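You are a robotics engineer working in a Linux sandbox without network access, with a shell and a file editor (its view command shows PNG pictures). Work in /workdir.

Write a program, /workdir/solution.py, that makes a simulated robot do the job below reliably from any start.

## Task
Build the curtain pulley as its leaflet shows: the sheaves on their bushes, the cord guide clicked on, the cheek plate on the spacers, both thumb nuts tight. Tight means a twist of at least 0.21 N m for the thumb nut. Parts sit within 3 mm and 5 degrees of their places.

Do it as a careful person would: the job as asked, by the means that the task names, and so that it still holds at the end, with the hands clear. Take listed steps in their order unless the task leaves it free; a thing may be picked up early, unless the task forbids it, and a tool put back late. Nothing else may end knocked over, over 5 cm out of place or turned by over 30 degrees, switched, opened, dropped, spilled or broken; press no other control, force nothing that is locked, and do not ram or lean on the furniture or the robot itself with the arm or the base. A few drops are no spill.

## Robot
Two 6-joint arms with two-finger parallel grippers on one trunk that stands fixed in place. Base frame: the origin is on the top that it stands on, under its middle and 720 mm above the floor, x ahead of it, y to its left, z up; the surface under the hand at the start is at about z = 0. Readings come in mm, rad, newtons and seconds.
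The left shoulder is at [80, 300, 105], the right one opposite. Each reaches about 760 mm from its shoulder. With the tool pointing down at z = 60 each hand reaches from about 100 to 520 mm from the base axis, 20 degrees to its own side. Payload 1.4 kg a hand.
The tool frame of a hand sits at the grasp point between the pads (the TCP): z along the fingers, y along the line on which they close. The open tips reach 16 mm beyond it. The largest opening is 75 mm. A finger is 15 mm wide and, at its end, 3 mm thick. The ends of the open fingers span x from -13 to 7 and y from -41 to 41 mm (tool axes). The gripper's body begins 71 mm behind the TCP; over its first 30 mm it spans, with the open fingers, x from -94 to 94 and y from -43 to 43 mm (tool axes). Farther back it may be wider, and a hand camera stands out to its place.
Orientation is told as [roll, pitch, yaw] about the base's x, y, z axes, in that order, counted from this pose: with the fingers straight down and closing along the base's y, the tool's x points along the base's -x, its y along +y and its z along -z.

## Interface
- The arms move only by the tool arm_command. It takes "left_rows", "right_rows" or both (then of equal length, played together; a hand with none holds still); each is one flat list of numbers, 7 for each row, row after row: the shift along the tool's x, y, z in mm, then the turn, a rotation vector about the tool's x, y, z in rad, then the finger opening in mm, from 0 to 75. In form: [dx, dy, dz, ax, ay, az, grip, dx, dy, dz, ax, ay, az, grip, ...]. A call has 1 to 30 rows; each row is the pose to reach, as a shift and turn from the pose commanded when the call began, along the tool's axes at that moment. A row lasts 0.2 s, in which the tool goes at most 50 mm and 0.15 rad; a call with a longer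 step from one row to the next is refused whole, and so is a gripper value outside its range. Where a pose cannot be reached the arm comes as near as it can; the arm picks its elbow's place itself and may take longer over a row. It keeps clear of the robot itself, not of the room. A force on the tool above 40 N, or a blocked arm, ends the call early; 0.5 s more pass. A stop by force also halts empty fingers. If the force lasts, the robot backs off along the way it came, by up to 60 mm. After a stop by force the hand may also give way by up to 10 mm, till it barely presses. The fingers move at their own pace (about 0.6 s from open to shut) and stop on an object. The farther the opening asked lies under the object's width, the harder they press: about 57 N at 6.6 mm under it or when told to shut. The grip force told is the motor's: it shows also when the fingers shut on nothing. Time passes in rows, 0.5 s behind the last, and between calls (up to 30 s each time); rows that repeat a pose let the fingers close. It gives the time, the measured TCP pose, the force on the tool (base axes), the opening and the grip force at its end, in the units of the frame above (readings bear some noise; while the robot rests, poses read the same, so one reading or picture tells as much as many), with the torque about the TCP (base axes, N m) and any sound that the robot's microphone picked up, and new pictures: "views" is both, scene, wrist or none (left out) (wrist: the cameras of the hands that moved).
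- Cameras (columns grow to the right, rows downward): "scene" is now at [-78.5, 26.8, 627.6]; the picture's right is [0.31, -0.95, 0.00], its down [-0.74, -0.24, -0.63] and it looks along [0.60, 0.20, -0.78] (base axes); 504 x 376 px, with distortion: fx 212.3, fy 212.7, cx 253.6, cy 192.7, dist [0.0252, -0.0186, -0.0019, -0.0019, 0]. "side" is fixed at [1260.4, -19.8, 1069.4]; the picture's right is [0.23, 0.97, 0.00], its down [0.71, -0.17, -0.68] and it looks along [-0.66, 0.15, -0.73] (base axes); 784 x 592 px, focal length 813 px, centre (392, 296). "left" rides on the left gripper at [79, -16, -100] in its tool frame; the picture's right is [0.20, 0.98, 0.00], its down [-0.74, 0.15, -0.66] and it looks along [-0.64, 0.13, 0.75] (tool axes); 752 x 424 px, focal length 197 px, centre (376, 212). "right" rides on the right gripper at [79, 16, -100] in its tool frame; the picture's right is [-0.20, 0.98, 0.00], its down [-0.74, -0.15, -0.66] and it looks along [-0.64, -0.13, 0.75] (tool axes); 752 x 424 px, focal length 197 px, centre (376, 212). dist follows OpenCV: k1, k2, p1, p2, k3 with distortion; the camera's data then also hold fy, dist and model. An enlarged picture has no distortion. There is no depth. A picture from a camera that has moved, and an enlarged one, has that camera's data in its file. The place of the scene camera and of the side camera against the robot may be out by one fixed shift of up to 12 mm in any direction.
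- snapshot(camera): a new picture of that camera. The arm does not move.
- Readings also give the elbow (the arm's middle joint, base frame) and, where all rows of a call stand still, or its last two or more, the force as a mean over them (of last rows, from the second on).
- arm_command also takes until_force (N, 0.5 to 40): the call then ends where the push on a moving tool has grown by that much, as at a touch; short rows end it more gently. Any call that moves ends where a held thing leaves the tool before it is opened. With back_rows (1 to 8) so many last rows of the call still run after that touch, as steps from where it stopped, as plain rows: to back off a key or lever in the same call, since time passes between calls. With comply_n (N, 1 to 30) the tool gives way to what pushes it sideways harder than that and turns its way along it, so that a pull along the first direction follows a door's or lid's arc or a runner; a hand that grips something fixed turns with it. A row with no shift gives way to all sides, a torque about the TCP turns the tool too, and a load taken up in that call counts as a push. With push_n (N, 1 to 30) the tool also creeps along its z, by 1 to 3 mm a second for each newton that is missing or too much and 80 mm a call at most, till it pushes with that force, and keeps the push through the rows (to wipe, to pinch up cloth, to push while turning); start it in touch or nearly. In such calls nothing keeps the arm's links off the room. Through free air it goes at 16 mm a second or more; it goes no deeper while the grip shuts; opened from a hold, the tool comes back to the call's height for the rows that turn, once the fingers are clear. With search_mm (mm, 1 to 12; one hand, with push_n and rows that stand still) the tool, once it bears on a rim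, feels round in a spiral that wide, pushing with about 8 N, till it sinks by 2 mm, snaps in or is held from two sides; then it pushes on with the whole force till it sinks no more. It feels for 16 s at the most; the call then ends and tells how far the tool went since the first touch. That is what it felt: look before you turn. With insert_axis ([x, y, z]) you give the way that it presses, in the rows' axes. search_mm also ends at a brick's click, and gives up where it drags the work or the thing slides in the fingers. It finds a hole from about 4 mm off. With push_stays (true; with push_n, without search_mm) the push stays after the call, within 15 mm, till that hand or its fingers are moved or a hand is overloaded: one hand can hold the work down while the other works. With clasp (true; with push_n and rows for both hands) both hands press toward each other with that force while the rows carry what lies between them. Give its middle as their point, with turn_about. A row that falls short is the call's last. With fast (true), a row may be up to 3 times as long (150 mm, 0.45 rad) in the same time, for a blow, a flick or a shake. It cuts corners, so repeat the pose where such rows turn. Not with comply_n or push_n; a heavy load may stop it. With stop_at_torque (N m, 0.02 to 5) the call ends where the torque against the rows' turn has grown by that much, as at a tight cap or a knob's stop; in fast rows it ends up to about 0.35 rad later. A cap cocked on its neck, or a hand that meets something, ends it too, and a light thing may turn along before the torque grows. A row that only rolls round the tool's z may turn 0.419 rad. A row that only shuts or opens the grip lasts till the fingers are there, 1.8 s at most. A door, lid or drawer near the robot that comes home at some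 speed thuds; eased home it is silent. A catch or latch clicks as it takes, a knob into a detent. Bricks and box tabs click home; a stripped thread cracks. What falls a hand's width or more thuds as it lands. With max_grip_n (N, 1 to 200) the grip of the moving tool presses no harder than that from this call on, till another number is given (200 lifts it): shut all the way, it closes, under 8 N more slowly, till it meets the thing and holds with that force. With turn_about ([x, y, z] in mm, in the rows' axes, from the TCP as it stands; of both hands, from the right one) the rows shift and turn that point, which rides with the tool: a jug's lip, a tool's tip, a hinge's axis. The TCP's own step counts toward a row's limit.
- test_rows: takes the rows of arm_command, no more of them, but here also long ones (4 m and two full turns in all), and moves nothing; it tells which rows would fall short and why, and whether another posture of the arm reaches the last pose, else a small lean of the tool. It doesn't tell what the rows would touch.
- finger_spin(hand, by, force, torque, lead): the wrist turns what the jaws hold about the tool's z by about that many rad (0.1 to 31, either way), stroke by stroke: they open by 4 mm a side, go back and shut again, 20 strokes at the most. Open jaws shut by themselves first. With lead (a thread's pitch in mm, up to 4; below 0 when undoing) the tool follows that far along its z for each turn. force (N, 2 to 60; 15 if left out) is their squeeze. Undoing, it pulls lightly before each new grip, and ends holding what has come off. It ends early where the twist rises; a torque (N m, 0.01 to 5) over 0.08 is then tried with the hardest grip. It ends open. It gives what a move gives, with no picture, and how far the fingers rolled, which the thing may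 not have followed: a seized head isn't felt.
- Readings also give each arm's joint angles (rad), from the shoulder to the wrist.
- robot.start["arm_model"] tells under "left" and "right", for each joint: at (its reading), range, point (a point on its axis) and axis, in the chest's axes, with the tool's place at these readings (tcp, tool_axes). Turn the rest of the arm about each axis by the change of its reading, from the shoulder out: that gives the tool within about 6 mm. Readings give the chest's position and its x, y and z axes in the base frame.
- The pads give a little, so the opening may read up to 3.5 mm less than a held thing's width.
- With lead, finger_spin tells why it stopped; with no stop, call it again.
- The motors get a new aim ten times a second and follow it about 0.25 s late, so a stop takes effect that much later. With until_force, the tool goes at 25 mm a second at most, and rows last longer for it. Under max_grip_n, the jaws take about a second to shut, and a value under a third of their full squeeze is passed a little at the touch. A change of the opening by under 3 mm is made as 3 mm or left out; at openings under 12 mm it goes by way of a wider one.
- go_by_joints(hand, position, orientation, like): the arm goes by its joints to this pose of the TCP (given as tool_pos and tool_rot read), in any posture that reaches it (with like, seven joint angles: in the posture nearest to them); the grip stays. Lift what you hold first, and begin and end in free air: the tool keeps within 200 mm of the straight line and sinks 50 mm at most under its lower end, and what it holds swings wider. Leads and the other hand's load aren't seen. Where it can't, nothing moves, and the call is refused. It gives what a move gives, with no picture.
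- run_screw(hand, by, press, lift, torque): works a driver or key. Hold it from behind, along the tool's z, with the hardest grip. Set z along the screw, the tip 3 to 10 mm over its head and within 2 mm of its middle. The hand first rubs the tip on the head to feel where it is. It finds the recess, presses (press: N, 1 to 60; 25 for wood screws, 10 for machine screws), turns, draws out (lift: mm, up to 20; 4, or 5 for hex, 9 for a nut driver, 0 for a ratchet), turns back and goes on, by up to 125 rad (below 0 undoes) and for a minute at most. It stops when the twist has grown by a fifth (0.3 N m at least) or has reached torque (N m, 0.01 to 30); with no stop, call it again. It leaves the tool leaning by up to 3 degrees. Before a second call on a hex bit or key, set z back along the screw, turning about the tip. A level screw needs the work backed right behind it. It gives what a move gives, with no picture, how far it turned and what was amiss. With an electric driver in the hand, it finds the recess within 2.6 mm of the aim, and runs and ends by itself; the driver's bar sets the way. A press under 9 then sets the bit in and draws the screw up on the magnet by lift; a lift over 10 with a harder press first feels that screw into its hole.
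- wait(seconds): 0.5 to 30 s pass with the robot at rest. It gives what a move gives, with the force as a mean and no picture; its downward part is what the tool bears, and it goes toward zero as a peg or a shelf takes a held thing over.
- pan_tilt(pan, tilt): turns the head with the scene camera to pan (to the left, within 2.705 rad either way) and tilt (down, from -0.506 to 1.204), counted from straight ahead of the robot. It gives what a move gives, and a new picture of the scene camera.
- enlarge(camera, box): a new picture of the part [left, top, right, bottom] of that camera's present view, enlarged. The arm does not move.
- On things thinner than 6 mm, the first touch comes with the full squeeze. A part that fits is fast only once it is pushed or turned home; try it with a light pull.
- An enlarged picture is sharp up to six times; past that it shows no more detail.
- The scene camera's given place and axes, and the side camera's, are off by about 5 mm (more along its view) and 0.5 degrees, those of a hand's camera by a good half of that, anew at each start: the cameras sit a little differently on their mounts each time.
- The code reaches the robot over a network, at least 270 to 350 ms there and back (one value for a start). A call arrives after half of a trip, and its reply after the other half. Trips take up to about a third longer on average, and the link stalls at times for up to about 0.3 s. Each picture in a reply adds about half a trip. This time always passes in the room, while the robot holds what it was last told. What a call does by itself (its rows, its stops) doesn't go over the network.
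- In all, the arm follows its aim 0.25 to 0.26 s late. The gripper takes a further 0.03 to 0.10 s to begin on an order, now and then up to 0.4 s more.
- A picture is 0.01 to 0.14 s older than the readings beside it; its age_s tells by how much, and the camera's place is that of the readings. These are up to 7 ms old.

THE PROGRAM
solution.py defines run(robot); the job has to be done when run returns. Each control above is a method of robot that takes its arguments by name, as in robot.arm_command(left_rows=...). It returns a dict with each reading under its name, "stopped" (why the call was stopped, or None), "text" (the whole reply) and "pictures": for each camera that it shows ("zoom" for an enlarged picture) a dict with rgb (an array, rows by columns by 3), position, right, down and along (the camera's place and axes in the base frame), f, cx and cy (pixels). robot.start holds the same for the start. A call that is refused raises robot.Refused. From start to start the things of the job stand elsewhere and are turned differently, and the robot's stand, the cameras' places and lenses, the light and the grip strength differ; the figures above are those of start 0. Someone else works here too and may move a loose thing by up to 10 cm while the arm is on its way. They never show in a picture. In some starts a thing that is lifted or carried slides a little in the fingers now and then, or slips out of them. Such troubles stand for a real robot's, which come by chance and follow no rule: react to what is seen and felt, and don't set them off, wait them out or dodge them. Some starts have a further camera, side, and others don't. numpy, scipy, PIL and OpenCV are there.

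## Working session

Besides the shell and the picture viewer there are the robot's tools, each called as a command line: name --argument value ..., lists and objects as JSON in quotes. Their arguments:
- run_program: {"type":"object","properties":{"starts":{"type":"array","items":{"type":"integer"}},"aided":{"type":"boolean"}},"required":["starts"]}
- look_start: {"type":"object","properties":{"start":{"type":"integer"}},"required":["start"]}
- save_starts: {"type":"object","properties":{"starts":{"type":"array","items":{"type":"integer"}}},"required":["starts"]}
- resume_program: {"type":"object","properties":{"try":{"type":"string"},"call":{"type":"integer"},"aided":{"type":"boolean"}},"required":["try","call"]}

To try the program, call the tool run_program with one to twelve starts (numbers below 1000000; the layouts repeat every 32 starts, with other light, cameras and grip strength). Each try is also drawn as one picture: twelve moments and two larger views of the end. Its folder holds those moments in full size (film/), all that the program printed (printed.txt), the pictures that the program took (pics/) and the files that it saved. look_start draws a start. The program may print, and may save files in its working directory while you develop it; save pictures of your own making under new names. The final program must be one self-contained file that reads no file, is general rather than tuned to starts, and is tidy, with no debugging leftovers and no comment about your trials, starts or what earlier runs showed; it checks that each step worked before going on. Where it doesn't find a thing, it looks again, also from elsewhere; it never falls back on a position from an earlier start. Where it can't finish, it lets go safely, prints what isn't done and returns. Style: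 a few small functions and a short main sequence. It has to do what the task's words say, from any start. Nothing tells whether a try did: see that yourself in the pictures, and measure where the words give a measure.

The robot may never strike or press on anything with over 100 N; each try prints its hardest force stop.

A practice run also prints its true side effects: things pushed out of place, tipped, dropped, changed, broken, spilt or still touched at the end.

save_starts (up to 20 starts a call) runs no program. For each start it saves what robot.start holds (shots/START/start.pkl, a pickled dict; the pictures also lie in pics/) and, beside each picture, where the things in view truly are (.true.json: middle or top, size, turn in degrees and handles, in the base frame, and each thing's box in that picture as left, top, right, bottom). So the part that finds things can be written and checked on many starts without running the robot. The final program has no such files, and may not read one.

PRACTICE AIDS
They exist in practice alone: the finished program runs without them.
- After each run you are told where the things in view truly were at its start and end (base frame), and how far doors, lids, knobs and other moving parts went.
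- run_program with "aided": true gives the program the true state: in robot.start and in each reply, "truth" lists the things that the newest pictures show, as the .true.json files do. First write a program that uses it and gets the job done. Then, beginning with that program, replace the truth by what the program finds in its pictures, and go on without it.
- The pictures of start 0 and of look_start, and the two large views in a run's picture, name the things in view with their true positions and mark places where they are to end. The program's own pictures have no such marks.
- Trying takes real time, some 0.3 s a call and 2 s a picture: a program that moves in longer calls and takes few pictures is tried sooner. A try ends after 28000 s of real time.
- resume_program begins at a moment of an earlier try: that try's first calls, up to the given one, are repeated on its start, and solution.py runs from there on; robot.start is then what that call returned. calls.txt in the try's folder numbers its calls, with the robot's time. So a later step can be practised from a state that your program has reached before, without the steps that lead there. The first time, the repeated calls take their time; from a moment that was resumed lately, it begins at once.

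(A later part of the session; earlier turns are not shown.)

```bash
cd /workdir; cat src/e_find.py src/f_arm.py
```

```text
FLAT, LOOSE, UPRIGHT = [15, 15, 15, 0.01, 0.01, 0.1], [30, 30, 30, 0.1, 0.1, 0.1], [30, 30, 3, 0.005, 0.005, 0.1]


def stitch(tiles):
    """One picture from enlarged parts of the same view."""
    f = np.mean([t["f"] for t in tiles])
    corners = np.array([(np.array([(0, 0), t["rgb"].shape[1::-1]]) - (t["cx"], t["cy"])) * f / t["f"] for t in tiles])
    low = corners[:, 0].min(0)
    size = tuple((corners[:, 1].max(0) - low).astype(int))
    total, weights = np.zeros(size[::-1] + (3,), np.float32), np.full(size[::-1], 1e-3, np.float32)
    for tile, (corner, _) in zip(tiles, corners):
        k = f / tile["f"]
        move = np.c_[np.eye(2) * k, corner - low + (k - 1) / 2]
        ramps = [np.minimum(np.arange(n), np.arange(n)[::-1]) for n in tile["rgb"].shape[:2]]
        weight = cv2.warpAffine(np.minimum.outer(*ramps).astype(np.float32), move, size)
        total += cv2.warpAffine(tile["rgb"], move, size, flags=cv2.INTER_CUBIC) * weight[..., None]
        weights += weight
    return dict(tiles[0], rgb=(total / weights[..., None] + 0.5).astype(np.uint8), f=f, cx=-low[0], cy=-low[1])


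def colour_masks(view):
    """Where the picture has each of the parts' colours, judged against the wood of the top."""
    logs = np.log(cv2.GaussianBlur(view.rgb, (0, 0), 0.8).astype(np.float32) + 10)
    tones = np.dstack([logs[..., 0] - logs[..., 1], logs[..., 2] - logs[..., 1], logs.mean(2)])
    some = tones[::5, ::5].reshape(-1, 3)
    warmth = some[:, 0] - some[:, 1]
    wood = np.median(some[warmth > 0.6 * np.percentile(warmth, 90)], 0)
    red, blue, light = np.moveaxis(tones - wood, 2, 0)
    plain = (blue > 0.14) & (blue < 0.45) & (red < -0.06)
    return {"red": (red > 0.35) & (blue > -0.05), "blue": (blue > 0.5) & (red < -0.25),
            "yellow": (blue < -0.2) & (red < 0.15), "bronze": (blue < -0.22) & (red > 0.02),
            "grey": plain, "pale": plain & (light > -0.05), "dark": plain & (light < -0.05)}


def blobs(view, mask, height, width, count, others=()):
    """The places at a height where a patch of that width stands out from its surroundings in a mask."""
    step = max(1.5, width / 10)
    grid = np.stack(np.meshgrid(np.arange(-120, 880, step), np.arange(-720, 720, step), [height]), -1)[:, :, 0]
    pixels = view.project(grid)
    plan = view.sample(pixels, mask.astype(np.float32))[..., 0] * view.within(pixels)
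    score = cv2.GaussianBlur(plan, (0, 0), 0.35 * width / step) - cv2.GaussianBlur(plan, (0, 0), 0.9 * width / step)
    span = int(width / step) | 1
    peaks = (score == cv2.dilate(score, np.ones((span, span)))) & (score > 0.03)
    places = grid[peaks][np.argsort(-score[peaks])]
    for other, U in others:
        places = places[~other.hides(apply(inv(U), places), apply(inv(U), view.camera[:3, 3]), 2)]
    return places[:count]


def best_fit(view, shape, guesses, radius, spread=FLAT, others=(), level=True, reach=2.5, keep=3, axes=np.eye(3)):
    """The pose near the guesses at which a shape fits best, and its score."""
    middle = apply(guesses[0], shape.points.mean(0))
    part = view.around(middle, radius + norm(shape.points - shape.points.mean(0)).max())
    fits = [refine([part], shape, T, spread, others, reach, axes) for T in seek(part, shape, guesses, radius, others, level, keep)]
    return max(fits, key=lambda fit: fit[1], default=(guesses[0], 0.0))


def polish(view, shape, poses, spread, others, axes=np.eye(3)):
    """The best of close fits from nearer and farther than some poses, as edges side by side may pass for one another."""
    rays = [(T, unit(apply(T, shape.points.mean(0)) - view.camera[:3, 3])) for T in poses]
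    fits = [refine([view], shape, shifted(T, ray * s), spread, others, 1, axes) for T, ray in rays for s in (0, -2, 2, -4, 4)]
    return max(fits, key=lambda fit: fit[1])


def find_frame(view, shape, last):
    """The pose of the frame, whose shape includes what is on it: near where it last was, or else at a dark patch."""
    for place in [last[:3, 3] for _ in range(last is not None)] + list(blobs(view, colour_masks(view)["dark"], DECK, 130, 4)):
        guesses = [yawed(a, place * (1, 1, 0)) for a in np.radians(np.arange(0, 360, 4))]
        T, score = best_fit(view, shape, guesses, 50 if last is None else 110, reach=4)
        if score > 0.55:
            return T
    return None


def find_leaflet(view, others):
    """The leaflet's pose, or None: where its face best covers what is pale and the most of its edges fit."""
    eye, pale = view.camera[:3, 3], colour_masks(view)["pale"].astype(np.float32) - 0.4
    grid = np.mgrid[0:view.size[1]:4, 0:view.size[0]:4][::-1].transpose(1, 2, 0)
    shown = shows(view, eye + 1500 * unit(view.ray(grid.reshape(-1, 2))), others).reshape(grid.shape[:2])
    pale *= cv2.resize(shown.astype(np.float32), tuple(view.size))
    sheet = np.array([(u, v, 0) for u in np.linspace(-231, 231, 12) for v in np.linspace(-15, 315, 12)])
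    inside = (np.abs(sheet[:, 0]) < 210) & (np.abs(sheet[:, 1] - 150) < 150)
    weights = np.where(inside, 1 / inside.sum(), -0.7 / (~inside).sum())
    places, covers = np.array([(x, y, 0) for x in range(250, 800, 15) for y in range(-400, 400, 15)]), []
    for face in (yawed(a) @ LEAN for a in np.radians(np.arange(-200, 21, 5))):
        facing = places[(eye - places) @ face[:3, 2] > 100]
        scores = view.sample(view.project(apply(face, sheet) + facing[:, None]), pale)[..., 0] @ weights if len(facing) else []
        covers += [(scores[k], yawed(heading(face), facing[k])) for k in np.argsort(scores)[-12:]]
    fits = []
    for _, T in sorted(covers, key=lambda option: -option[0])[:300]:
        T, score = refine([view], LEAFLET, T, UPRIGHT, others, 25)
        fits.append((len(view.outline(LEAFLET, T, others)[0]) * (score - 0.72), T))
    evidence, T = max(fits, key=lambda fit: fit[0])
    return levelled(T) if evidence > 15 else None


def coloured(view, mask, shape, T):
    """The share of a shape's picture that a mask covers."""
    area = np.zeros(view.size[::-1], np.uint8)
    cv2.fillConvexPoly(area, cv2.convexHull(view.project(apply(T, shape.points)).astype(np.int32)), 1)
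    return mask[area > 0].sum() / max(area.sum(), 1)


def has_bore(view, thing):
    """Whether the end of a spacer that faces the camera is a bright ring round a dark hole."""
    z = 24.0 * (apply(inv(thing.T), view.camera[:3, 3])[2] > 12)
    hole, ring = (view.sample(view.project(apply(thing.T, circle((0, 0, z), r)))).mean(1) for r in (2, 7))
    return np.percentile(ring, 15) > 1.2 * np.median(hole)


def fit_thing(view, kind, rest, place, others):
    """The part in one rest that best fits near a place on the ground, and its score."""
    period = kind.period if abs(rest.T[2, 2]) > 0.99 or is_bar(kind) else 2 * np.pi
    guesses = [yawed(a, place) @ rest.T for a in np.arange(0, period + 0.01, min(0.2, 10 / kind.size[0]))]
    spread, ground = [8, 8, 0.1, 0.003, 0.003, 0.2 if period else 0.001], place[2]
    T, score = best_fit(view, kind.shape, guesses, 0.5 * kind.size[0] + 10, spread, others)
    if kind is PLATE:
        flat = pose(view.on_level(view.project(T[:3, 3]), 0), T[:3, :3])
        (T, score), (flat, other) = (best_fit(view, kind.shape, variants(kind, G), 15, spread, others, keep=5) for G in (T, flat))
        battens = refine([view], REST, levelled(T), [3, 2, 0.1, 0.003, 0.003, 0.01], others + [(kind.shape, T)], 2)[1]
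        if other > score + battens - 0.5:
            T, score, ground = flat, other, 0
    shown = len(view.outline(kind.shape, T, others)[0]) / max(len(view.outline(kind.shape, T)[0]), 40)
    thing = Thing(kind, rest, T, ground)
    if kind is SPACER:
        score += 0.1 if has_bore(view, thing) else -0.1
    return thing, score * min(shown / 0.6, 1) + 0.12 * (kind.shape is SHEAVE)


def find_parts(view, masks, kind, frame, others):
    """The parts of a kind that a view shows, each with a score."""
    found, mask = [], masks[kind.colour]
    for place in blobs(view, mask, min(kind.size[1:]), kind.size[1], 16 if kind.colour in ("grey", "pale") else 6, others):
        if any(norm(thing.middle[:2] - place[:2]) < kind.size[0] / 2 and score > 0.9 for thing, score in found):
            continue
        on_deck = FRAME.distance(apply(inv(frame), [(*place[:2], 5)]))[0] < 0
        best, place[2] = (None, 0.7), BATTENS if kind is PLATE else DECK * on_deck
        for rest in kind.rests:
            if best[1] < 0.9:
                thing, score = fit_thing(view, kind, rest, place, others)
                if score > best[1] + 0.03 and coloured(view, mask, kind.shape, thing.T) > 0.15:
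                    best = (thing, score)
        found += [best] if best[0] else []
    return found


def panorama(robot, camera, lens, places, times):
    """An enlarged view, tile by tile, of the part of a camera's picture that shows some places."""
    pixels = np.clip(lens.project(places), 0, lens.size - 1)
    tile, low = (lens.size / times).astype(int), pixels.min(0).astype(int)
    cells = np.unique((pixels - low) // (tile - 3), axis=0)
    boxes = [[int(a) for a in (*corner, *(corner + tile))] for corner in np.minimum(low + cells * (tile - 3), lens.size - tile)]
    return View(stitch([robot.enlarge(camera=camera, box=box)["pictures"]["zoom"] for box in boxes]), lens.camera)


def shows(view, places, others):
    """Which places a view shows."""
    shown = view.within(view.project(places), 12)
    for shape, T in others:
        shown &= ~shape.hides(apply(inv(T), places), apply(inv(T), view.camera[:3, 3]), 10)
    return shown


OPEN = 75.0
STRETCHED = 0.9  # an elbow that is straighter than this sets the hand down poorly
DOUBT = 20.0  # mm of extra room that an arm keeps until its errors are known
FINGER = np.array([(-62, -61, 28), (-12.9, -26.5, 7.8), (15.2, -7.7, 3.1)])  # z, back edge's x and thickness
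FOOT = Shape(rods=[(0, 0, 45, 0, 120)])
ARM_BALLS = ([(1, 0, 0, z, 48) for z in np.linspace(40, UPPER, 6)]
             + [(2, -58 * s, 0, FORE - 238 * s, 46) for s in np.linspace(0, 1, 7)]
             + [(3, 0, 0, 70, 40), (3, -45, 0, 70, 40), (5, 0, 0, 35, 37), (5, 0, 0, 62, 37)]
             + [(6, x, y, -84, 20) for x in (-78, -55, -32, -10) for y in (-28, 0, 28)]
             + [(6, -89, y, -72, 6) for y in (-39, 0, 39)])


@functools.lru_cache(None)
def hand_shape(gap):
    """The gripper at an opening, in the tool's frame."""
    lines, hulls = [], [corners((-94, -45, -130), (6, 45, -62))]
    for flip in ((1, 1, 1), (1, -1, 1)):
        slices = [corners((back, 0, z), (5.6, thickness, z)) for z, back, thickness in FINGER]
        edges = [(5.2, 3.2, 14.4), (5.7, 7.75, -12.9), (5.9, 22.9, -49)], [(5.2, 0.2, 15.3), (-7.7, 0, 14), (-46, 0, -41)]
        lines += [(edge + EY * gap / 2) * flip for edge in edges]
        hulls += [(a + b + EY * gap / 2) * flip for a, b in zip(slices, slices[1:])]
    return Shape(lines=lines, hulls=hulls, step=0.5)


@functools.lru_cache(None)
def body_balls(side, gap):
    """Balls that fill an arm, each as its link, its place on that link and its radius."""
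    balls = ARM_BALLS + [(6, 79 - 16 * k, (3 * k - 16) * side, -100 - 5 * k, 10 if k else 15) for k in range(5)]
    for z in (13.7, 10, 5, -1, -8, -16, -26, -38, -52):
        back, r = np.interp(z, FINGER[:, 0], FINGER[:, 1]), np.interp(z, FINGER[:, 0], FINGER[:, 2]) / 2
        balls += [(6, x, s * (gap / 2 + r), z, r) for s in (-1, 1) for x in np.linspace(back + r, 5.6 - r, 4)]
    return np.array(balls)


@functools.lru_cache(None)
def link_shape(side, link):
    """A rough hull round one link of an arm."""
    balls = body_balls(side, OPEN) * (1, 1, 1, 1, 0.7)
    return Shape(hulls=[[p for _, *middle, r in balls[balls[:, 0] == link] for p in corners(middle - r, middle + r)]])


class Arm:
    """An arm with its hand camera. Poses are true ones: errors holds how they differ from the readings."""

    def __init__(self, robot, name):
        self.robot, self.name, self.side = robot, name, 1 if name == "left" else -1
        self.reply, self.lens = robot.start, View(robot.start["pictures"][name])
        self.told_mount = self.mount = inv(self.reading()) @ self.lens.told
        self.errors, self.doubt, self.troubles = np.zeros(18), DOUBT, []
        self.aim, self.gap, self.load, self.heard = self.reading(), OPEN, None, ""

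    def value(self, name):
        return np.array(self.reply[f"{self.name}_{name}"])

    def reading(self):
        return pose(self.value("tool_pos"), Rotation.from_euler("xyz", self.value("tool_rot")).as_matrix() @ DOWN)

    def angles(self):
        return joints(self.side, self.reading())

    def offsets(self, errors):
        """The errors as joint offsets, a move of the arm's foot and a move of the tool."""
        foot = pose((60, 300 * self.side, 0))
        return (errors[:6], foot @ pose(errors[6:9], turn(errors[9:12])) @ inv(foot),
                pose(errors[12:15], turn(errors[15:])))

    def chain(self, q, errors=None):
        bias, foot, tip = self.offsets(self.errors if errors is None else errors)
        chain = foot @ np.array(links(self.side, q + bias))
        chain[-1] = chain[-1] @ tip
        return chain

    def tool(self):
        return self.chain(self.angles())[-1]

    def solve(self, T):
        bias, foot, tip = self.offsets(self.errors)
        return joints(self.side, inv(foot) @ T @ inv(tip)) - bias

    def follow(self, path, pace=1.0, touching=False, **options):
        """Go through a list of joint angles, by straight lines of the tool. Returns why the arm stopped, if it did.

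        The way is counted from where the tool is, or with touching, from where it was last told to be, so that the
        soft arm pushes by as much as the goal lies beyond what it touches.
        """
        poses = [self.aim if touching else self.reading()]
        for q in path:
            A, B = poses[-1], links(self.side, q)[-1]
            count = int(max(norm(B[:3, 3] - A[:3, 3]) / 45, norm(turn_of(inv(A) @ B)) / 0.135) / pace) + 1
            poses += [blend(A, B, (k + 1) / count) for k in range(count)]
        for first in range(1, len(poses), 30):
            steps = [inv(poses[first - 1]) @ T for T in poses[first:first + 30]]
            rows = [float(x) for D in steps for x in (*D[:3, 3], *turn_of(D), self.gap)]
            self.reply = self.robot.arm_command(**{f"{self.name}_rows": rows}, **options)
            self.heard += self.reply["text"]
            if self.reply["stopped"]:
                self.aim = self.reading()
                return self.reply["stopped"]
        self.aim = poses[-1]
        return None

    def push(self, *poses, force=0, pace=0.1, **options):
        """Go through poses in touch with something, and bear down with a force besides: one for all, or one for each."""
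        path = zip(map(self.solve, poses), np.broadcast_to(force, len(poses)))
        return self.follow([q + give(self.side, q, -EZ * newtons) for q, newtons in path], pace, True, **options)

    def is_stretched(self, T):
        return self.solve(T)[2] < STRETCHED

    def move(self, T, within=None, **options):
        """Move straight to a pose; with within, go on correcting until the tool is that near, or far out, nearly so.

        A stretched arm overshoots, so over a short way it is told only a share of what is left.
        """
        stretched, coarse = self.is_stretched(T), np.interp(self.solve(T)[2], (0.45, 0.8, 1.3), (4, 1.8, 1))
        for _ in range(8 if stretched else 4):
            share = 0.55 if stretched and norm(self.tool()[:3, 3] - T[:3, 3]) < 25 else 1
            stopped = self.follow([self.solve(blend(self.tool(), T, share))], **options)
            if stopped or within is None or norm(self.tool()[:3, 3] - T[:3, 3]) < within * coarse:
                break
        return stopped

    def grip(self, gap):
        self.gap = float(min(gap, OPEN))
        self.follow([joints(self.side, self.aim)] * 2, touching=True)
        return self.value("finger_gap")

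    def hand(self):
        """The gripper's shape and pose as it hides things."""
        return hand_shape(round(float(self.value("finger_gap")), 1)), self.tool()

    def body(self):
        """The shapes and poses of the whole arm as it hides things."""
        chain = self.chain(self.angles())
        return [(FOOT, chain[0])] + [(link_shape(self.side, link), chain[link]) for link in (1, 2, 3, 5, 6)]

    def look(self, place, radius):
        """An enlarged view from the hand's camera of a ball around a place."""
        self.lens.camera = self.tool() @ self.mount
        reach = radius * self.lens.f / norm(place - self.lens.camera[:3, 3])
        half = self.lens.size / 2 * np.clip(reach * 2 / self.lens.size[1], 1 / 6, 1)
        middle = np.clip(self.lens.project(place), half, self.lens.size - half)
        box = [int(a) for a in (*(middle - half), *(middle + half))]
        return View(self.robot.enlarge(camera=self.name, box=box)["pictures"]["zoom"], self.lens.camera)
```

```bash
cd /workdir; cat src/g_plan.py src/h_work.py
```

```text
TILTS = (0, 10, -10, 20, -20, 28, -28, 35, -35, 42, -42, 48, -48, 53, 56)
LEANS = (0, 14, -14, 26, -26, 42, -42, 57, -57)
HOVER = 35.0
# The arm's own foot, the other arm and the mast, as posts: x, y toward the arm's side, height, and the distance to keep.
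POSTS = ((60, 300, 105, 56), (60, -300, 350, 50), (0, 0, 250, 45))
# hold: the part's pose in the open hand; start and end: the tool's poses.
Carry = collections.namedtuple("Carry", "cost thing arm hold start end")
NO_CARRY = Carry(np.inf, None, None, None, None, None)


def cheapest(options):
    return min(options, key=lambda option: option[0])


def backed(T, height):
    """The tool's pose drawn up by a height, and back as well where it is tilted."""
    return shifted(T, height * (EZ - T[:3, 2] * (1, 1, 0)))


def alike(kind):
    """The turns about its z that make no difference to holding or fitting a part."""
    return [yawed(a) for a in np.arange(0, 2 * np.pi - 0.01, np.pi if is_bar(kind) else np.pi / 12)]


def in_range(q, margin=0.03):
    return np.all((q > LIMITS[:, 0] + margin) & (q < LIMITS[:, 1] - margin))


def clearance(arm, q, obstacles, gap, load=None):
    """How far the arm at q, and the load (a kind of part and its pose in the hand), stay from the top and the obstacles."""
    balls, chain = body_balls(arm.side, round(gap)), arm.chain(q)
    frames = chain[balls[:, 0].astype(int)]
    points, radii = np.einsum("nij,nj->ni", frames[:, :3, :3], balls[:, 1:4]) + frames[:, :3, 3], balls[:, 4]
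    apart = np.array([norm(points - np.clip(points, (x, y * arm.side, 0), (x, y * arm.side, top))) - radii - keep
                      for x, y, top, keep in POSTS])
    apart = min(apart[0, balls[:, 0] > 2].min(), apart[1:].min())
    room = min(40, (points[:, 2] - radii + 10 * (radii < 4)).min(), max(apart / 4, apart - 30))
    if load:
        carried = apply(chain[-1] @ load[1], load[0].shape.points[::len(load[0].shape.points) // 40])
        points, radii = np.vstack([points, carried]), np.r_[radii, np.zeros(len(carried))]
        room = min(room, carried[:, 2].min())
    for shape, T in obstacles:
        local = apply(inv(T), points)
        if (norm(local) - radii).min() < shape.radius + room + arm.doubt:
            room = min(room, (shape.distance(local) - radii).min() - arm.doubt)
    return room


def route(arm, goal, obstacles):
    """Joint angles that lead round the obstacles to a goal, with more room the farther the hand is from both ends.

    The longer the search takes, the less room it asks for.
    """
    start, widening = arm.angles(), 50
    ends = [(q, clearance(arm, q, obstacles, arm.gap, arm.load) - 1) for q in (start, goal)]

    def between(a, b, step):
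        return np.linspace(a, b, int(np.abs(b - a).max() / step) + 2)[1:]

    def free(a, b):
        return all(in_range(q, -0.03) and clearance(arm, q, obstacles, arm.gap, arm.load)
                   >= min(25, *(room + widening * np.abs(q - end).max() for end, room in ends))
                   for q in RANDOM.permutation(between(a, b, 0.035)))

    def raised(q, by):
        return q - np.array([0, 0.4, 0.7, -0.3, 0, 0]) * by

    trees = [[[q]] + [[q, raised(q, by)] for by in (0.15, 0.3, 0.6) if free(q, raised(q, by))] for q in (start, goal)]
    pairs = sorted(itertools.product(*trees), key=lambda pair: len(pair[0]) + len(pair[1]))
    for attempt in range(1500):
        for out, back in pairs:
            if free(out[-1], back[-1]):
                path = out + back[::-1]
                return [q for a, b in zip(path, path[1:]) for q in between(a, b, 0.09)]
        aim = np.clip(start + (goal - start) * RANDOM.random() + RANDOM.normal(0, 0.5, 6), *LIMITS.T)
        grown, other = trees[attempt % 2], trees[1 - attempt % 2]
        near = min(grown, key=lambda branch: norm(branch[-1] - aim))
        new, pairs = near + [near[-1] + (aim - near[-1]) * min(1, RANDOM.uniform(0.2, 0.7) / norm(aim - near[-1]))], []
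        widening *= 0.998
        if free(near[-1], new[-1]):
            grown.append(new)
            pairs = [(new, min(other, key=lambda branch: norm(branch[-1] - new[-1])))[::-1 if attempt % 2 else 1]]
    arm.troubles.append(goal)
    raise Failure("no free way for the arm")


def tool_axes(tilt, lean=0):
    """The tool closing along y, tilted about that line with its fingers toward x, and leaning out of it (degrees)."""
    return turn(-EY * np.radians(tilt)) @ turn(EX * np.radians(lean)) @ DOWN


def holds(thing, rough):
    """The ways to hold a thing, cheapest first: a cost and its pose in the hand. Rough ones are askew or off centre."""
    kind, rest = thing.kind, thing.rest
    upright, spare = thing.upright, max(kind.size[0] / 2 - 30, 0)
    leans = LEANS if rough and upright and (is_bar(kind) or rest.width < kind.size[2]) else (0,)
    offsets = np.linspace(-spare, spare, 5) if rough and spare else (0,)
    options = []
    for tilt, lean, offset, half_turn in itertools.product(TILTS, leans, offsets, (0,) if upright else (0, np.pi)):
        axes = turn(EZ * half_turn) @ tool_axes(tilt, lean)
        lowest, slope = (np.array([(5.2, 0, 15.4), (-7.7, 0, 14.2)]) @ axes[2]).min(), abs(axes[2, 1])
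        stretch = max(abs(tilt) - 42, 0) * 0.4
        place = apply(rest.T, (offset, 0, kind.size[2] / 2)) - axes @ (-2, 0, 7 + stretch)
        place[2] = max(rest.tips + stretch, 0.5 - thing.stance[2, 3] + slope * (rest.width / 2 + 9)) - lowest
        if slope * rest.width < (11.5 if abs(lean) > 50 else 8.1):
            cost = (tilt / 14) ** 2 + abs(lean) * rest.width / 72 + abs(offset) / 12
            options.append((cost, inv(pose(place, axes)) @ rest.T))
    return sorted(options, key=lambda option: option[0])


def squared(kind, hold):
    """A part's pose in the hand once the pads have turned its sides flat to them and centred it."""
    axes = hold[:3, :3].T
    side = max(axes, key=lambda axis: abs(axis[1])) if is_bar(kind) else unit(EY - axes[2] * axes[2, 1])
    flat = pose(axes=turn(np.cross(side, EY) * np.sign(side[1]))) @ hold
    return shifted(flat, -EY * middle_of(kind, flat)[1])


def best_pose(arm, poses, obstacles, gap, above, load=None):
    """The cheapest of the tool poses that the arm can come down to from above(pose): its cost and the pose."""
    options = []
    for T in poses:
        q = arm.solve(T)
        if in_range(q) and in_range(high := arm.solve(above(T))):
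            slack = min(np.min([q, high] - LIMITS[:, 0]), np.min(LIMITS[:, 1] - [q, high]))
            unlucky = sum(np.exp(-norm((q - other) / (0.3, 0.3, 0.3, 0.5, 0.5, 1.2)) ** 2) for other in arm.troubles)
            options.append((20 * max(0.2 - slack, 0) + 75 * max(STRETCHED - q[2], 0) ** 2 + abs(q[5]) * 0.5 + 8 * unlucky, T, q, high))
    best = (np.inf, None)
    for cost, T, q, high in sorted(options, key=lambda option: option[0]):
        if cost < best[0]:
            room = min(clearance(arm, q, obstacles, gap), clearance(arm, high, obstacles, gap, load))
            if room > 0.5:
                best = cheapest([best, (cost + max(30 / (room + 1) - 30 / 11, 0), T)])
    return best


def plan_carry(bench, thing, goals, above, rough=False, limit=np.inf):
    """The cheapest way under a limit to carry a thing to one of some poses."""
    obstacles, width, best = bench.obstacles(thing), thing.rest.width, NO_CARRY._replace(cost=limit)
    alikes = [thing.stance @ S @ thing.rest.T for S in (alike(thing.kind) if thing.upright else [np.eye(4)])]
    for (cost, hold), arm in itertools.product(holds(thing, rough), bench.arms):
        if cost < best.cost:
            fetch, start = best_pose(arm, alikes @ inv(hold), obstacles, min(width + 18, OPEN), lambda T: backed(T, HOVER))
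            if cost + fetch < best.cost:
                held = squared(thing.kind, hold)
                bring, end = best_pose(arm, goals @ inv(held), obstacles, width + 8, above, (thing.kind, held))
                best = cheapest([best, Carry(cost + fetch + bring, thing, arm, hold, start, end)])
    return best if best.arm else NO_CARRY


def plan_seating(bench, thing, seat):
    """The cheapest way to carry a thing straight to its seat."""
    goals = [bench.frame @ pose(seat.place) @ S for S in alike(seat.kind)]
    return plan_carry(bench, thing, goals, lambda T: shifted(T, EZ * (max(seat.entry + 14, 64) - seat.place[2])), limit=40)


def foot_near(place):
    return np.array([60, np.copysign(300, place[1]), 0])


def free_spots(bench, thing, toward):
    """Places on the top with room for a thing and a hand, in easy reach of the arms nearest to it and to a goal."""
    grid = np.array([(x, y, 0) for x in range(140, 560, 20) for y in range(-460, 461, 20)], float)
    room = np.min([shape.distance(apply(inv(T), grid + EZ * z)) for z in (3, 7, 19)
                   for shape, T in bench.obstacles(thing)], 0) - thing.kind.size[0] / 2
    cost = np.maximum(70 - room, 0) / 10 + 100 * (room < 18) + norm(grid - thing.T[:3, 3]) / 400
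    for place in (thing.T[:3, 3], toward):
        cost += np.maximum(np.abs(norm(grid - foot_near(place)) - 330) - 60, 0) / 15
    spots = []
    for place in grid[np.argsort(cost)]:
        if len(spots) < 8 and all(norm(place - spot) > 65 for spot in spots):
            spots.append(place)
    return spots


def landings(kind, rest, spot, askew):
    """The poses in which a part may be let go at a spot, to end in a rest; with askew, also leaning ones.

    A round part is laid on its side only with its top toward an arm, from where it can be stood up.
    """
    leans = [(EX * 0.52 if is_bar(kind) else EY * 0.35) * k for k in ((0, 1, -1) if askew else (0,))]
    turns = (0,) if rest is kind.rests[0] else (0, np.pi)
    leaning = [pose(axes=turn(lean)) @ rest.T @ yawed(a) for lean in leans for a in turns]
    grounded = [shifted(T, -EZ * apply(T, kind.shape.points)[:, 2].min()) for T in leaning]
    poses = [yawed(a, spot) @ T for T in grounded for a in np.arange(0, 2 * np.pi, np.pi / 12)]
    return [T for T in poses if is_bar(kind) or abs(rest.T[2, 2]) > 0.99 or T[:3, 2] @ unit(foot_near(spot) - spot) > -0.1]


def plan_staging(bench, thing, seat):
    """The cheapest way to set a thing down where it lies better for its seat: both carries' cost, the first, and its rest."""
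    kind, best = thing.kind, (np.inf, NO_CARRY, None)
    upright, lying, inverted = [(0, False), (0, True)], [(0, True), (1, False)], [(1, True)]
    for number, askew in (upright, lying, inverted)[round(1 - thing.rest.T[2, 2])]:
        rest = kind.rests[number]
        for spot in free_spots(bench, thing, apply(bench.frame, seat.place)):
            goals = landings(kind, rest, spot, askew)
            first = plan_carry(bench, thing, goals, lambda T: backed(T, HOVER), True, min(best[0], 65))
            if first.arm:
                moved = Thing(kind, rest, first.end @ squared(kind, first.hold))
                then = copy.copy(bench)
                then.loose = [moved if other is thing else other for other in bench.loose]
                best = cheapest([best, (first.cost + min(plan_seating(then, moved, seat).cost, 50), first, rest)])
        if best[1].arm:
            break
    return best


def plan_fetch(bench, things, seat):
    """The next carry toward a seat for one of some things, and the rest that it leaves it in; None if it goes all the way."""
    carry = cheapest(plan_seating(bench, thing, seat) for thing in things)
    if carry.cost > 9:
        cost, first, rest = cheapest(plan_staging(bench, thing, seat) for thing in things)
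        if cost + 5 < 1.5 * carry.cost:
            return first, rest
    return carry, None


def swung(bench, end):
    """The bench as it will be once one end of the leaflet is pushed back."""
    then, pivot = copy.copy(bench), pose((-120 * end, 96, 0))
    leaflet = bench.fixtures[LEAFLET] @ pivot @ yawed(0.18 * end) @ inv(pivot)
    then.fixtures = {**bench.fixtures, LEAFLET: leaflet, BEHIND: leaflet}
    return then


def plan_nudge(bench, end):
    """The arm and the poses from and to which its shut fingers push one end of the leaflet back, low on its face."""
    leaflet, options = bench.fixtures[LEAFLET], []
    tips, stroke = apply(leaflet, (150 * end, 0, 25)), leaflet[:3, 1] * 63
    poses = [pose(tips, turn(EZ * a) @ tool_axes(tilt)) @ pose((0, 0, -15)) for tilt in TILTS for a in np.arange(0, 6.2, 0.2)]
    others = [(shape, T) for shape, T in bench.obstacles() if shape is not LEAFLET]
    for arm in bench.arms:
        clear = [T for T in poses if clearance(arm, arm.solve(T), bench.obstacles(), 0) > 7]
        options.append((*best_pose(arm, clear, others, 0, lambda T: shifted(T, stroke)), arm))
    _, start, arm = cheapest(options)
    if start is None:
        raise Failure("no hand can push the leaflet back")
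    return arm, start, shifted(start, stroke)


PARKED = np.array([1.9, 0.15, 0.8, 1.45, 0, 0])
TOP = np.array([(x, y, 10) for x in range(-20, 861, 20) for y in range(-640, 641, 20) if np.hypot(x - 60, abs(y) - 300) < 780])


class Bench:
    """The arms and all that is known of the things round them."""

    def __init__(self, robot):
        self.robot, self.arms = robot, [Arm(robot, name) for name in ("right", "left")]
        self.frame, self.fixtures, self.made_way = None, {MAST: np.eye(4)}, False
        self.loose, self.seated, self.misses = [], [], []

    def parts(self, *without):
        return ([(thing.kind.shape, thing.T) for thing in self.loose if thing not in without]
                + [(seat.kind.shape, self.frame @ pose(seat.place)) for seat in self.seated])

    def obstacles(self, *without):
        return list(self.fixtures.items()) + [(FRAME, self.frame)] * (self.frame is not None) + self.parts(*without)

    def missing(self):
        """The kind of each part that is still needed and not known to lie anywhere."""
        kinds = [seat.kind for seat in STEPS if seat not in self.seated]
        for thing in self.loose:
            if thing.kind in kinds:
                kinds.remove(thing.kind)
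        return kinds

    def go(self, arm, q, *without):
        stopped = arm.follow(route(arm, q, self.obstacles(*without)))
        if stopped:
            raise Failure(f"the {arm.name} arm was stopped: {stopped}")

    def park(self, *arms):
        for arm in arms:
            goal = PARKED * (arm.side, 1, 1, 1, 1, 1)
            if np.abs(arm.angles() - goal).max() > 0.15:
                self.go(arm, goal)

    def travel(self, arm, T, *without):
        self.park(*[other for other in self.arms if other is not arm])
        self.go(arm, arm.solve(T), *without)


def scene_view(bench, pan, places, times):
    lens = View(bench.robot.pan_tilt(pan=pan, tilt=1.0)["pictures"]["scene"])
    return panorama(bench.robot, "scene", lens, places, times)


def rise(bench):
    """Find the leaflet, and lift both hands away from it and over its height."""
    for pan in (0, -0.4, 0.4):
        leaflet = find_leaflet(scene_view(bench, pan, TOP[:1], 1), [link for arm in bench.arms for link in arm.body()])
        if leaflet is not None:
            break
    else:
        raise Failure("the leaflet is not to be seen")
    bench.fixtures[LEAFLET] = leaflet
    for arm in bench.arms:
        path = [arm.angles()]
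        while len(path) < 15 and clearance(arm, path[-1], bench.obstacles(), OPEN) < 35:
            steps = [path[-1] + 0.03 * np.r_[unit(np.array(way)), 0, 0, 0] for way in itertools.product((-1, 0, 1), repeat=3)]
            path.append(max(steps, key=lambda q: clearance(arm, q, bench.obstacles(), OPEN)))
        arm.follow(path)
        bench.go(arm, np.r_[path[-1][0], PARKED[1:]])
    bench.fixtures[BEHIND] = leaflet


def take_in(bench, view, others, farthest=np.inf):
    """Add the missing parts that a view shows to the loose ones, the clearest first."""
    masks, others = colour_masks(view), others + [(shape, T) for shape, T in bench.obstacles() if shape is not REST]
    found = [fit for kind in {kind.name: kind for kind in bench.missing()}.values()
             for fit in find_parts(view, masks, kind, bench.frame, others)
             if norm(fit[0].middle - view.camera[:3, 3]) < farthest]
    for thing, _ in sorted(found, key=lambda fit: -fit[1]):
        apart = all(shape.distance(apply(inv(T), [thing.middle]))[0] > 4 for shape, T in bench.parts())
        if apart and thing.kind in bench.missing() and sum(norm(thing.middle - miss) < 8 for miss in bench.misses) < 2:
            bench.loose.append(thing)
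            if thing.stance[2, 3] == BATTENS:
                bench.fixtures[REST] = levelled(thing.stance)


def place_leaflet(bench, view, others):
    """Find the leaflet anew in a wide view, and measure its pose in a close one."""
    T = find_leaflet(scene_view(bench, 0, TOP[:1], 1), others)
    T, _ = refine([view], LEAFLET, bench.fixtures[LEAFLET] if T is None else T, UPRIGHT, others, 20)
    bench.fixtures[LEAFLET] = bench.fixtures[BEHIND] = levelled(T)


def survey(bench):
    """Find the frame and the loose parts with the scene camera. Returns which places of the top it showed."""
    built = functools.reduce(lambda shape, seat: shape.joined(seat.kind.shape, seat.place), bench.seated, FRAME)
    for pan in (0, 0.4, -0.4):
        view = scene_view(bench, pan, TOP, 5)
        frame = find_frame(view, built, bench.frame)
        if frame is not None:
            break
    else:
        raise Failure("the frame is not to be seen")
    view.camera = shifted(view.camera, -EZ * frame[2, 3])
    if bench.frame is not None and norm(frame[:2, 3] - bench.frame[:2, 3]) > 10:
        for arm in bench.arms:
            arm.errors, arm.doubt = np.zeros(18), DOUBT
    bench.frame, bodies = levelled(frame), [link for arm in bench.arms for link in arm.body()]
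    place_leaflet(bench, view, bodies)
    known, bench.loose = bench.loose, []
    hiding = bodies + [(shape, T) for shape, T in bench.obstacles() if shape is not REST]
    take_in(bench, view, bodies)
    for thing in known:
        if thing.kind in bench.missing() and not shows(view, np.array([thing.middle]), hiding)[0]:
            bench.loose.append(thing)
    return shows(view, TOP, hiding)


def lookouts(bench, arm, count):
    """Poses of a hand, high over the top and in free air, each with its joint angles and its camera's view."""
    found, obstacles = [], bench.obstacles()
    for _ in range(count):
        q = RANDOM.uniform((-1.3, -0.4, 0.9, 0.3, -0.5, -2), (1.3, 1.3, 2.2, 1.45, 0.5, 2))
        T, lens = arm.chain(q)[-1], copy.copy(arm.lens)
        lens.camera = T @ arm.mount
        if 120 < T[2, 3] < 300 and T[2, 2] < -0.6 and clearance(arm, q, obstacles, OPEN) > 35:
            found.append((q, T, lens))
    return found


def explore(bench, shown):
    """Look for missing parts with the hands' cameras, first near a missed one and out of the scene camera's sight."""
    wanted = np.where(shown, 0.1, 1.0) * np.exp(-(norm(TOP - bench.frame[:3, 3]) / 480) ** 6)
    for place in bench.misses[-1:]:
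        wanted *= 1 + 20 * (norm(TOP - place) < 130)
    for shape, T in bench.obstacles():
        wanted *= shape.distance(apply(inv(T), TOP)) > 5
    options = []
    for arm in bench.arms:
        for _, T, lens in lookouts(bench, arm, 600):
            near = shows(lens, TOP, [(hand_shape(OPEN), T)] + bench.obstacles()) & (norm(TOP - lens.camera[:3, 3]) < 430)
            options.append((arm, T, near))
    for _ in range(10):
        if not bench.missing():
            break
        arm, T, near = max(options, key=lambda option: wanted @ option[2])
        arm.grip(OPEN)
        bench.travel(arm, T)
        arm.lens.camera = arm.tool() @ arm.mount
        take_in(bench, panorama(bench.robot, arm.name, arm.lens, TOP[near], 2.5), [arm.hand()], 500)
        wanted[near] *= 0.05


def frame_viewpoints(bench, arm, count):
    """Tool poses, far apart and in a short round, from which the hand's camera sees most of the frame."""
    options = [(q, T) for q, T, lens in lookouts(bench, arm, 12000)
               if np.all(np.abs(lens.project(bench.frame[:3, 3]) - lens.centre + (0, 45)) < (70, 45))
               and norm(lens.camera[:3, 3] - bench.frame[:3, 3]) < 380]
    if len(options) < count:
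        raise Failure(f"the {arm.name} hand finds no place to look at the frame from")
    chosen = [min(options, key=lambda option: norm(option[1][:3, 3] - bench.frame[:3, 3]))]
    while len(chosen) < count:
        chosen.append(max(options, key=lambda option: min(norm((option[0] - q) * (2, 1, 1, 1, 1, 0.5)) for q, _ in chosen)))
    return [T for _, T in chosen[:1] + sorted(chosen[1:], key=lambda option: option[0][5])]


def fit_errors(arm, sightings):
    """The arm's errors that best explain where the tool truly was at some joint angles."""
    spread = np.repeat([0.04, 0.04, 12, 0.015, 0.7, 0.004], 3)

    def misfit(x):
        gaps = [inv(T) @ arm.chain(q, x * spread)[-1] for q, T in sightings]
        return np.concatenate([np.r_[D[:3, 3] / 0.5, turn_of(D) / 0.002] for D in gaps] + [x])

    return least_squares(misfit, arm.errors / spread, loss="soft_l1", f_scale=2).x * spread


def tune(bench, arm):
    """Learn where the camera sits from a look at the fingers, and the arm's errors from looks at the frame."""
    arm.grip(OPEN)
    looks, mounts, sightings = [], [], []
    for T in frame_viewpoints(bench, arm, 6):
        bench.travel(arm, T)
        shape, tool = arm.hand()
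        if len(mounts) < 2:
            view = arm.look(apply(tool, (0, 0, -5)), 58)
            seen, score = best_fit(view, shape, [tool], 12, [5, 5, 5, 0.003, 0.003, 0.003], level=False)
            mounts.append((score, inv(seen) @ view.camera))
            arm.mount = max(mounts, key=lambda mount: mount[0])[1]
        looks.append((arm.angles(), arm.look(bench.frame[:3, 3], 135)))
        sightings = []
        for q, view in looks:
            tool = arm.chain(q)[-1]
            view.camera = tool @ arm.mount
            others = [(shape, tool)] + bench.parts()
            F, score = refine([view], FRAME, bench.frame, LOOSE, others, 6)
            if score < 0.8:
                guesses = [bench.frame @ pose(axes=turn(v)) for v in RANDOM.normal(0, 0.04, (40, 3))]
                F, score = best_fit(view, FRAME, guesses, 70, LOOSE, others, level=False, reach=8, keep=6)
            if score > 0.75:
                sightings.append((q, bench.frame @ inv(F) @ tool))
        arm.errors = fit_errors(arm, sightings)
    if sum(norm(arm.chain(q)[-1][:3, 3] - T[:3, 3]) < 3 for q, T in sightings) < 4:
        arm.errors = np.zeros(18)
        raise Failure(f"the {arm.name} hand's camera did not make out the frame")
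    arm.doubt = 0
```

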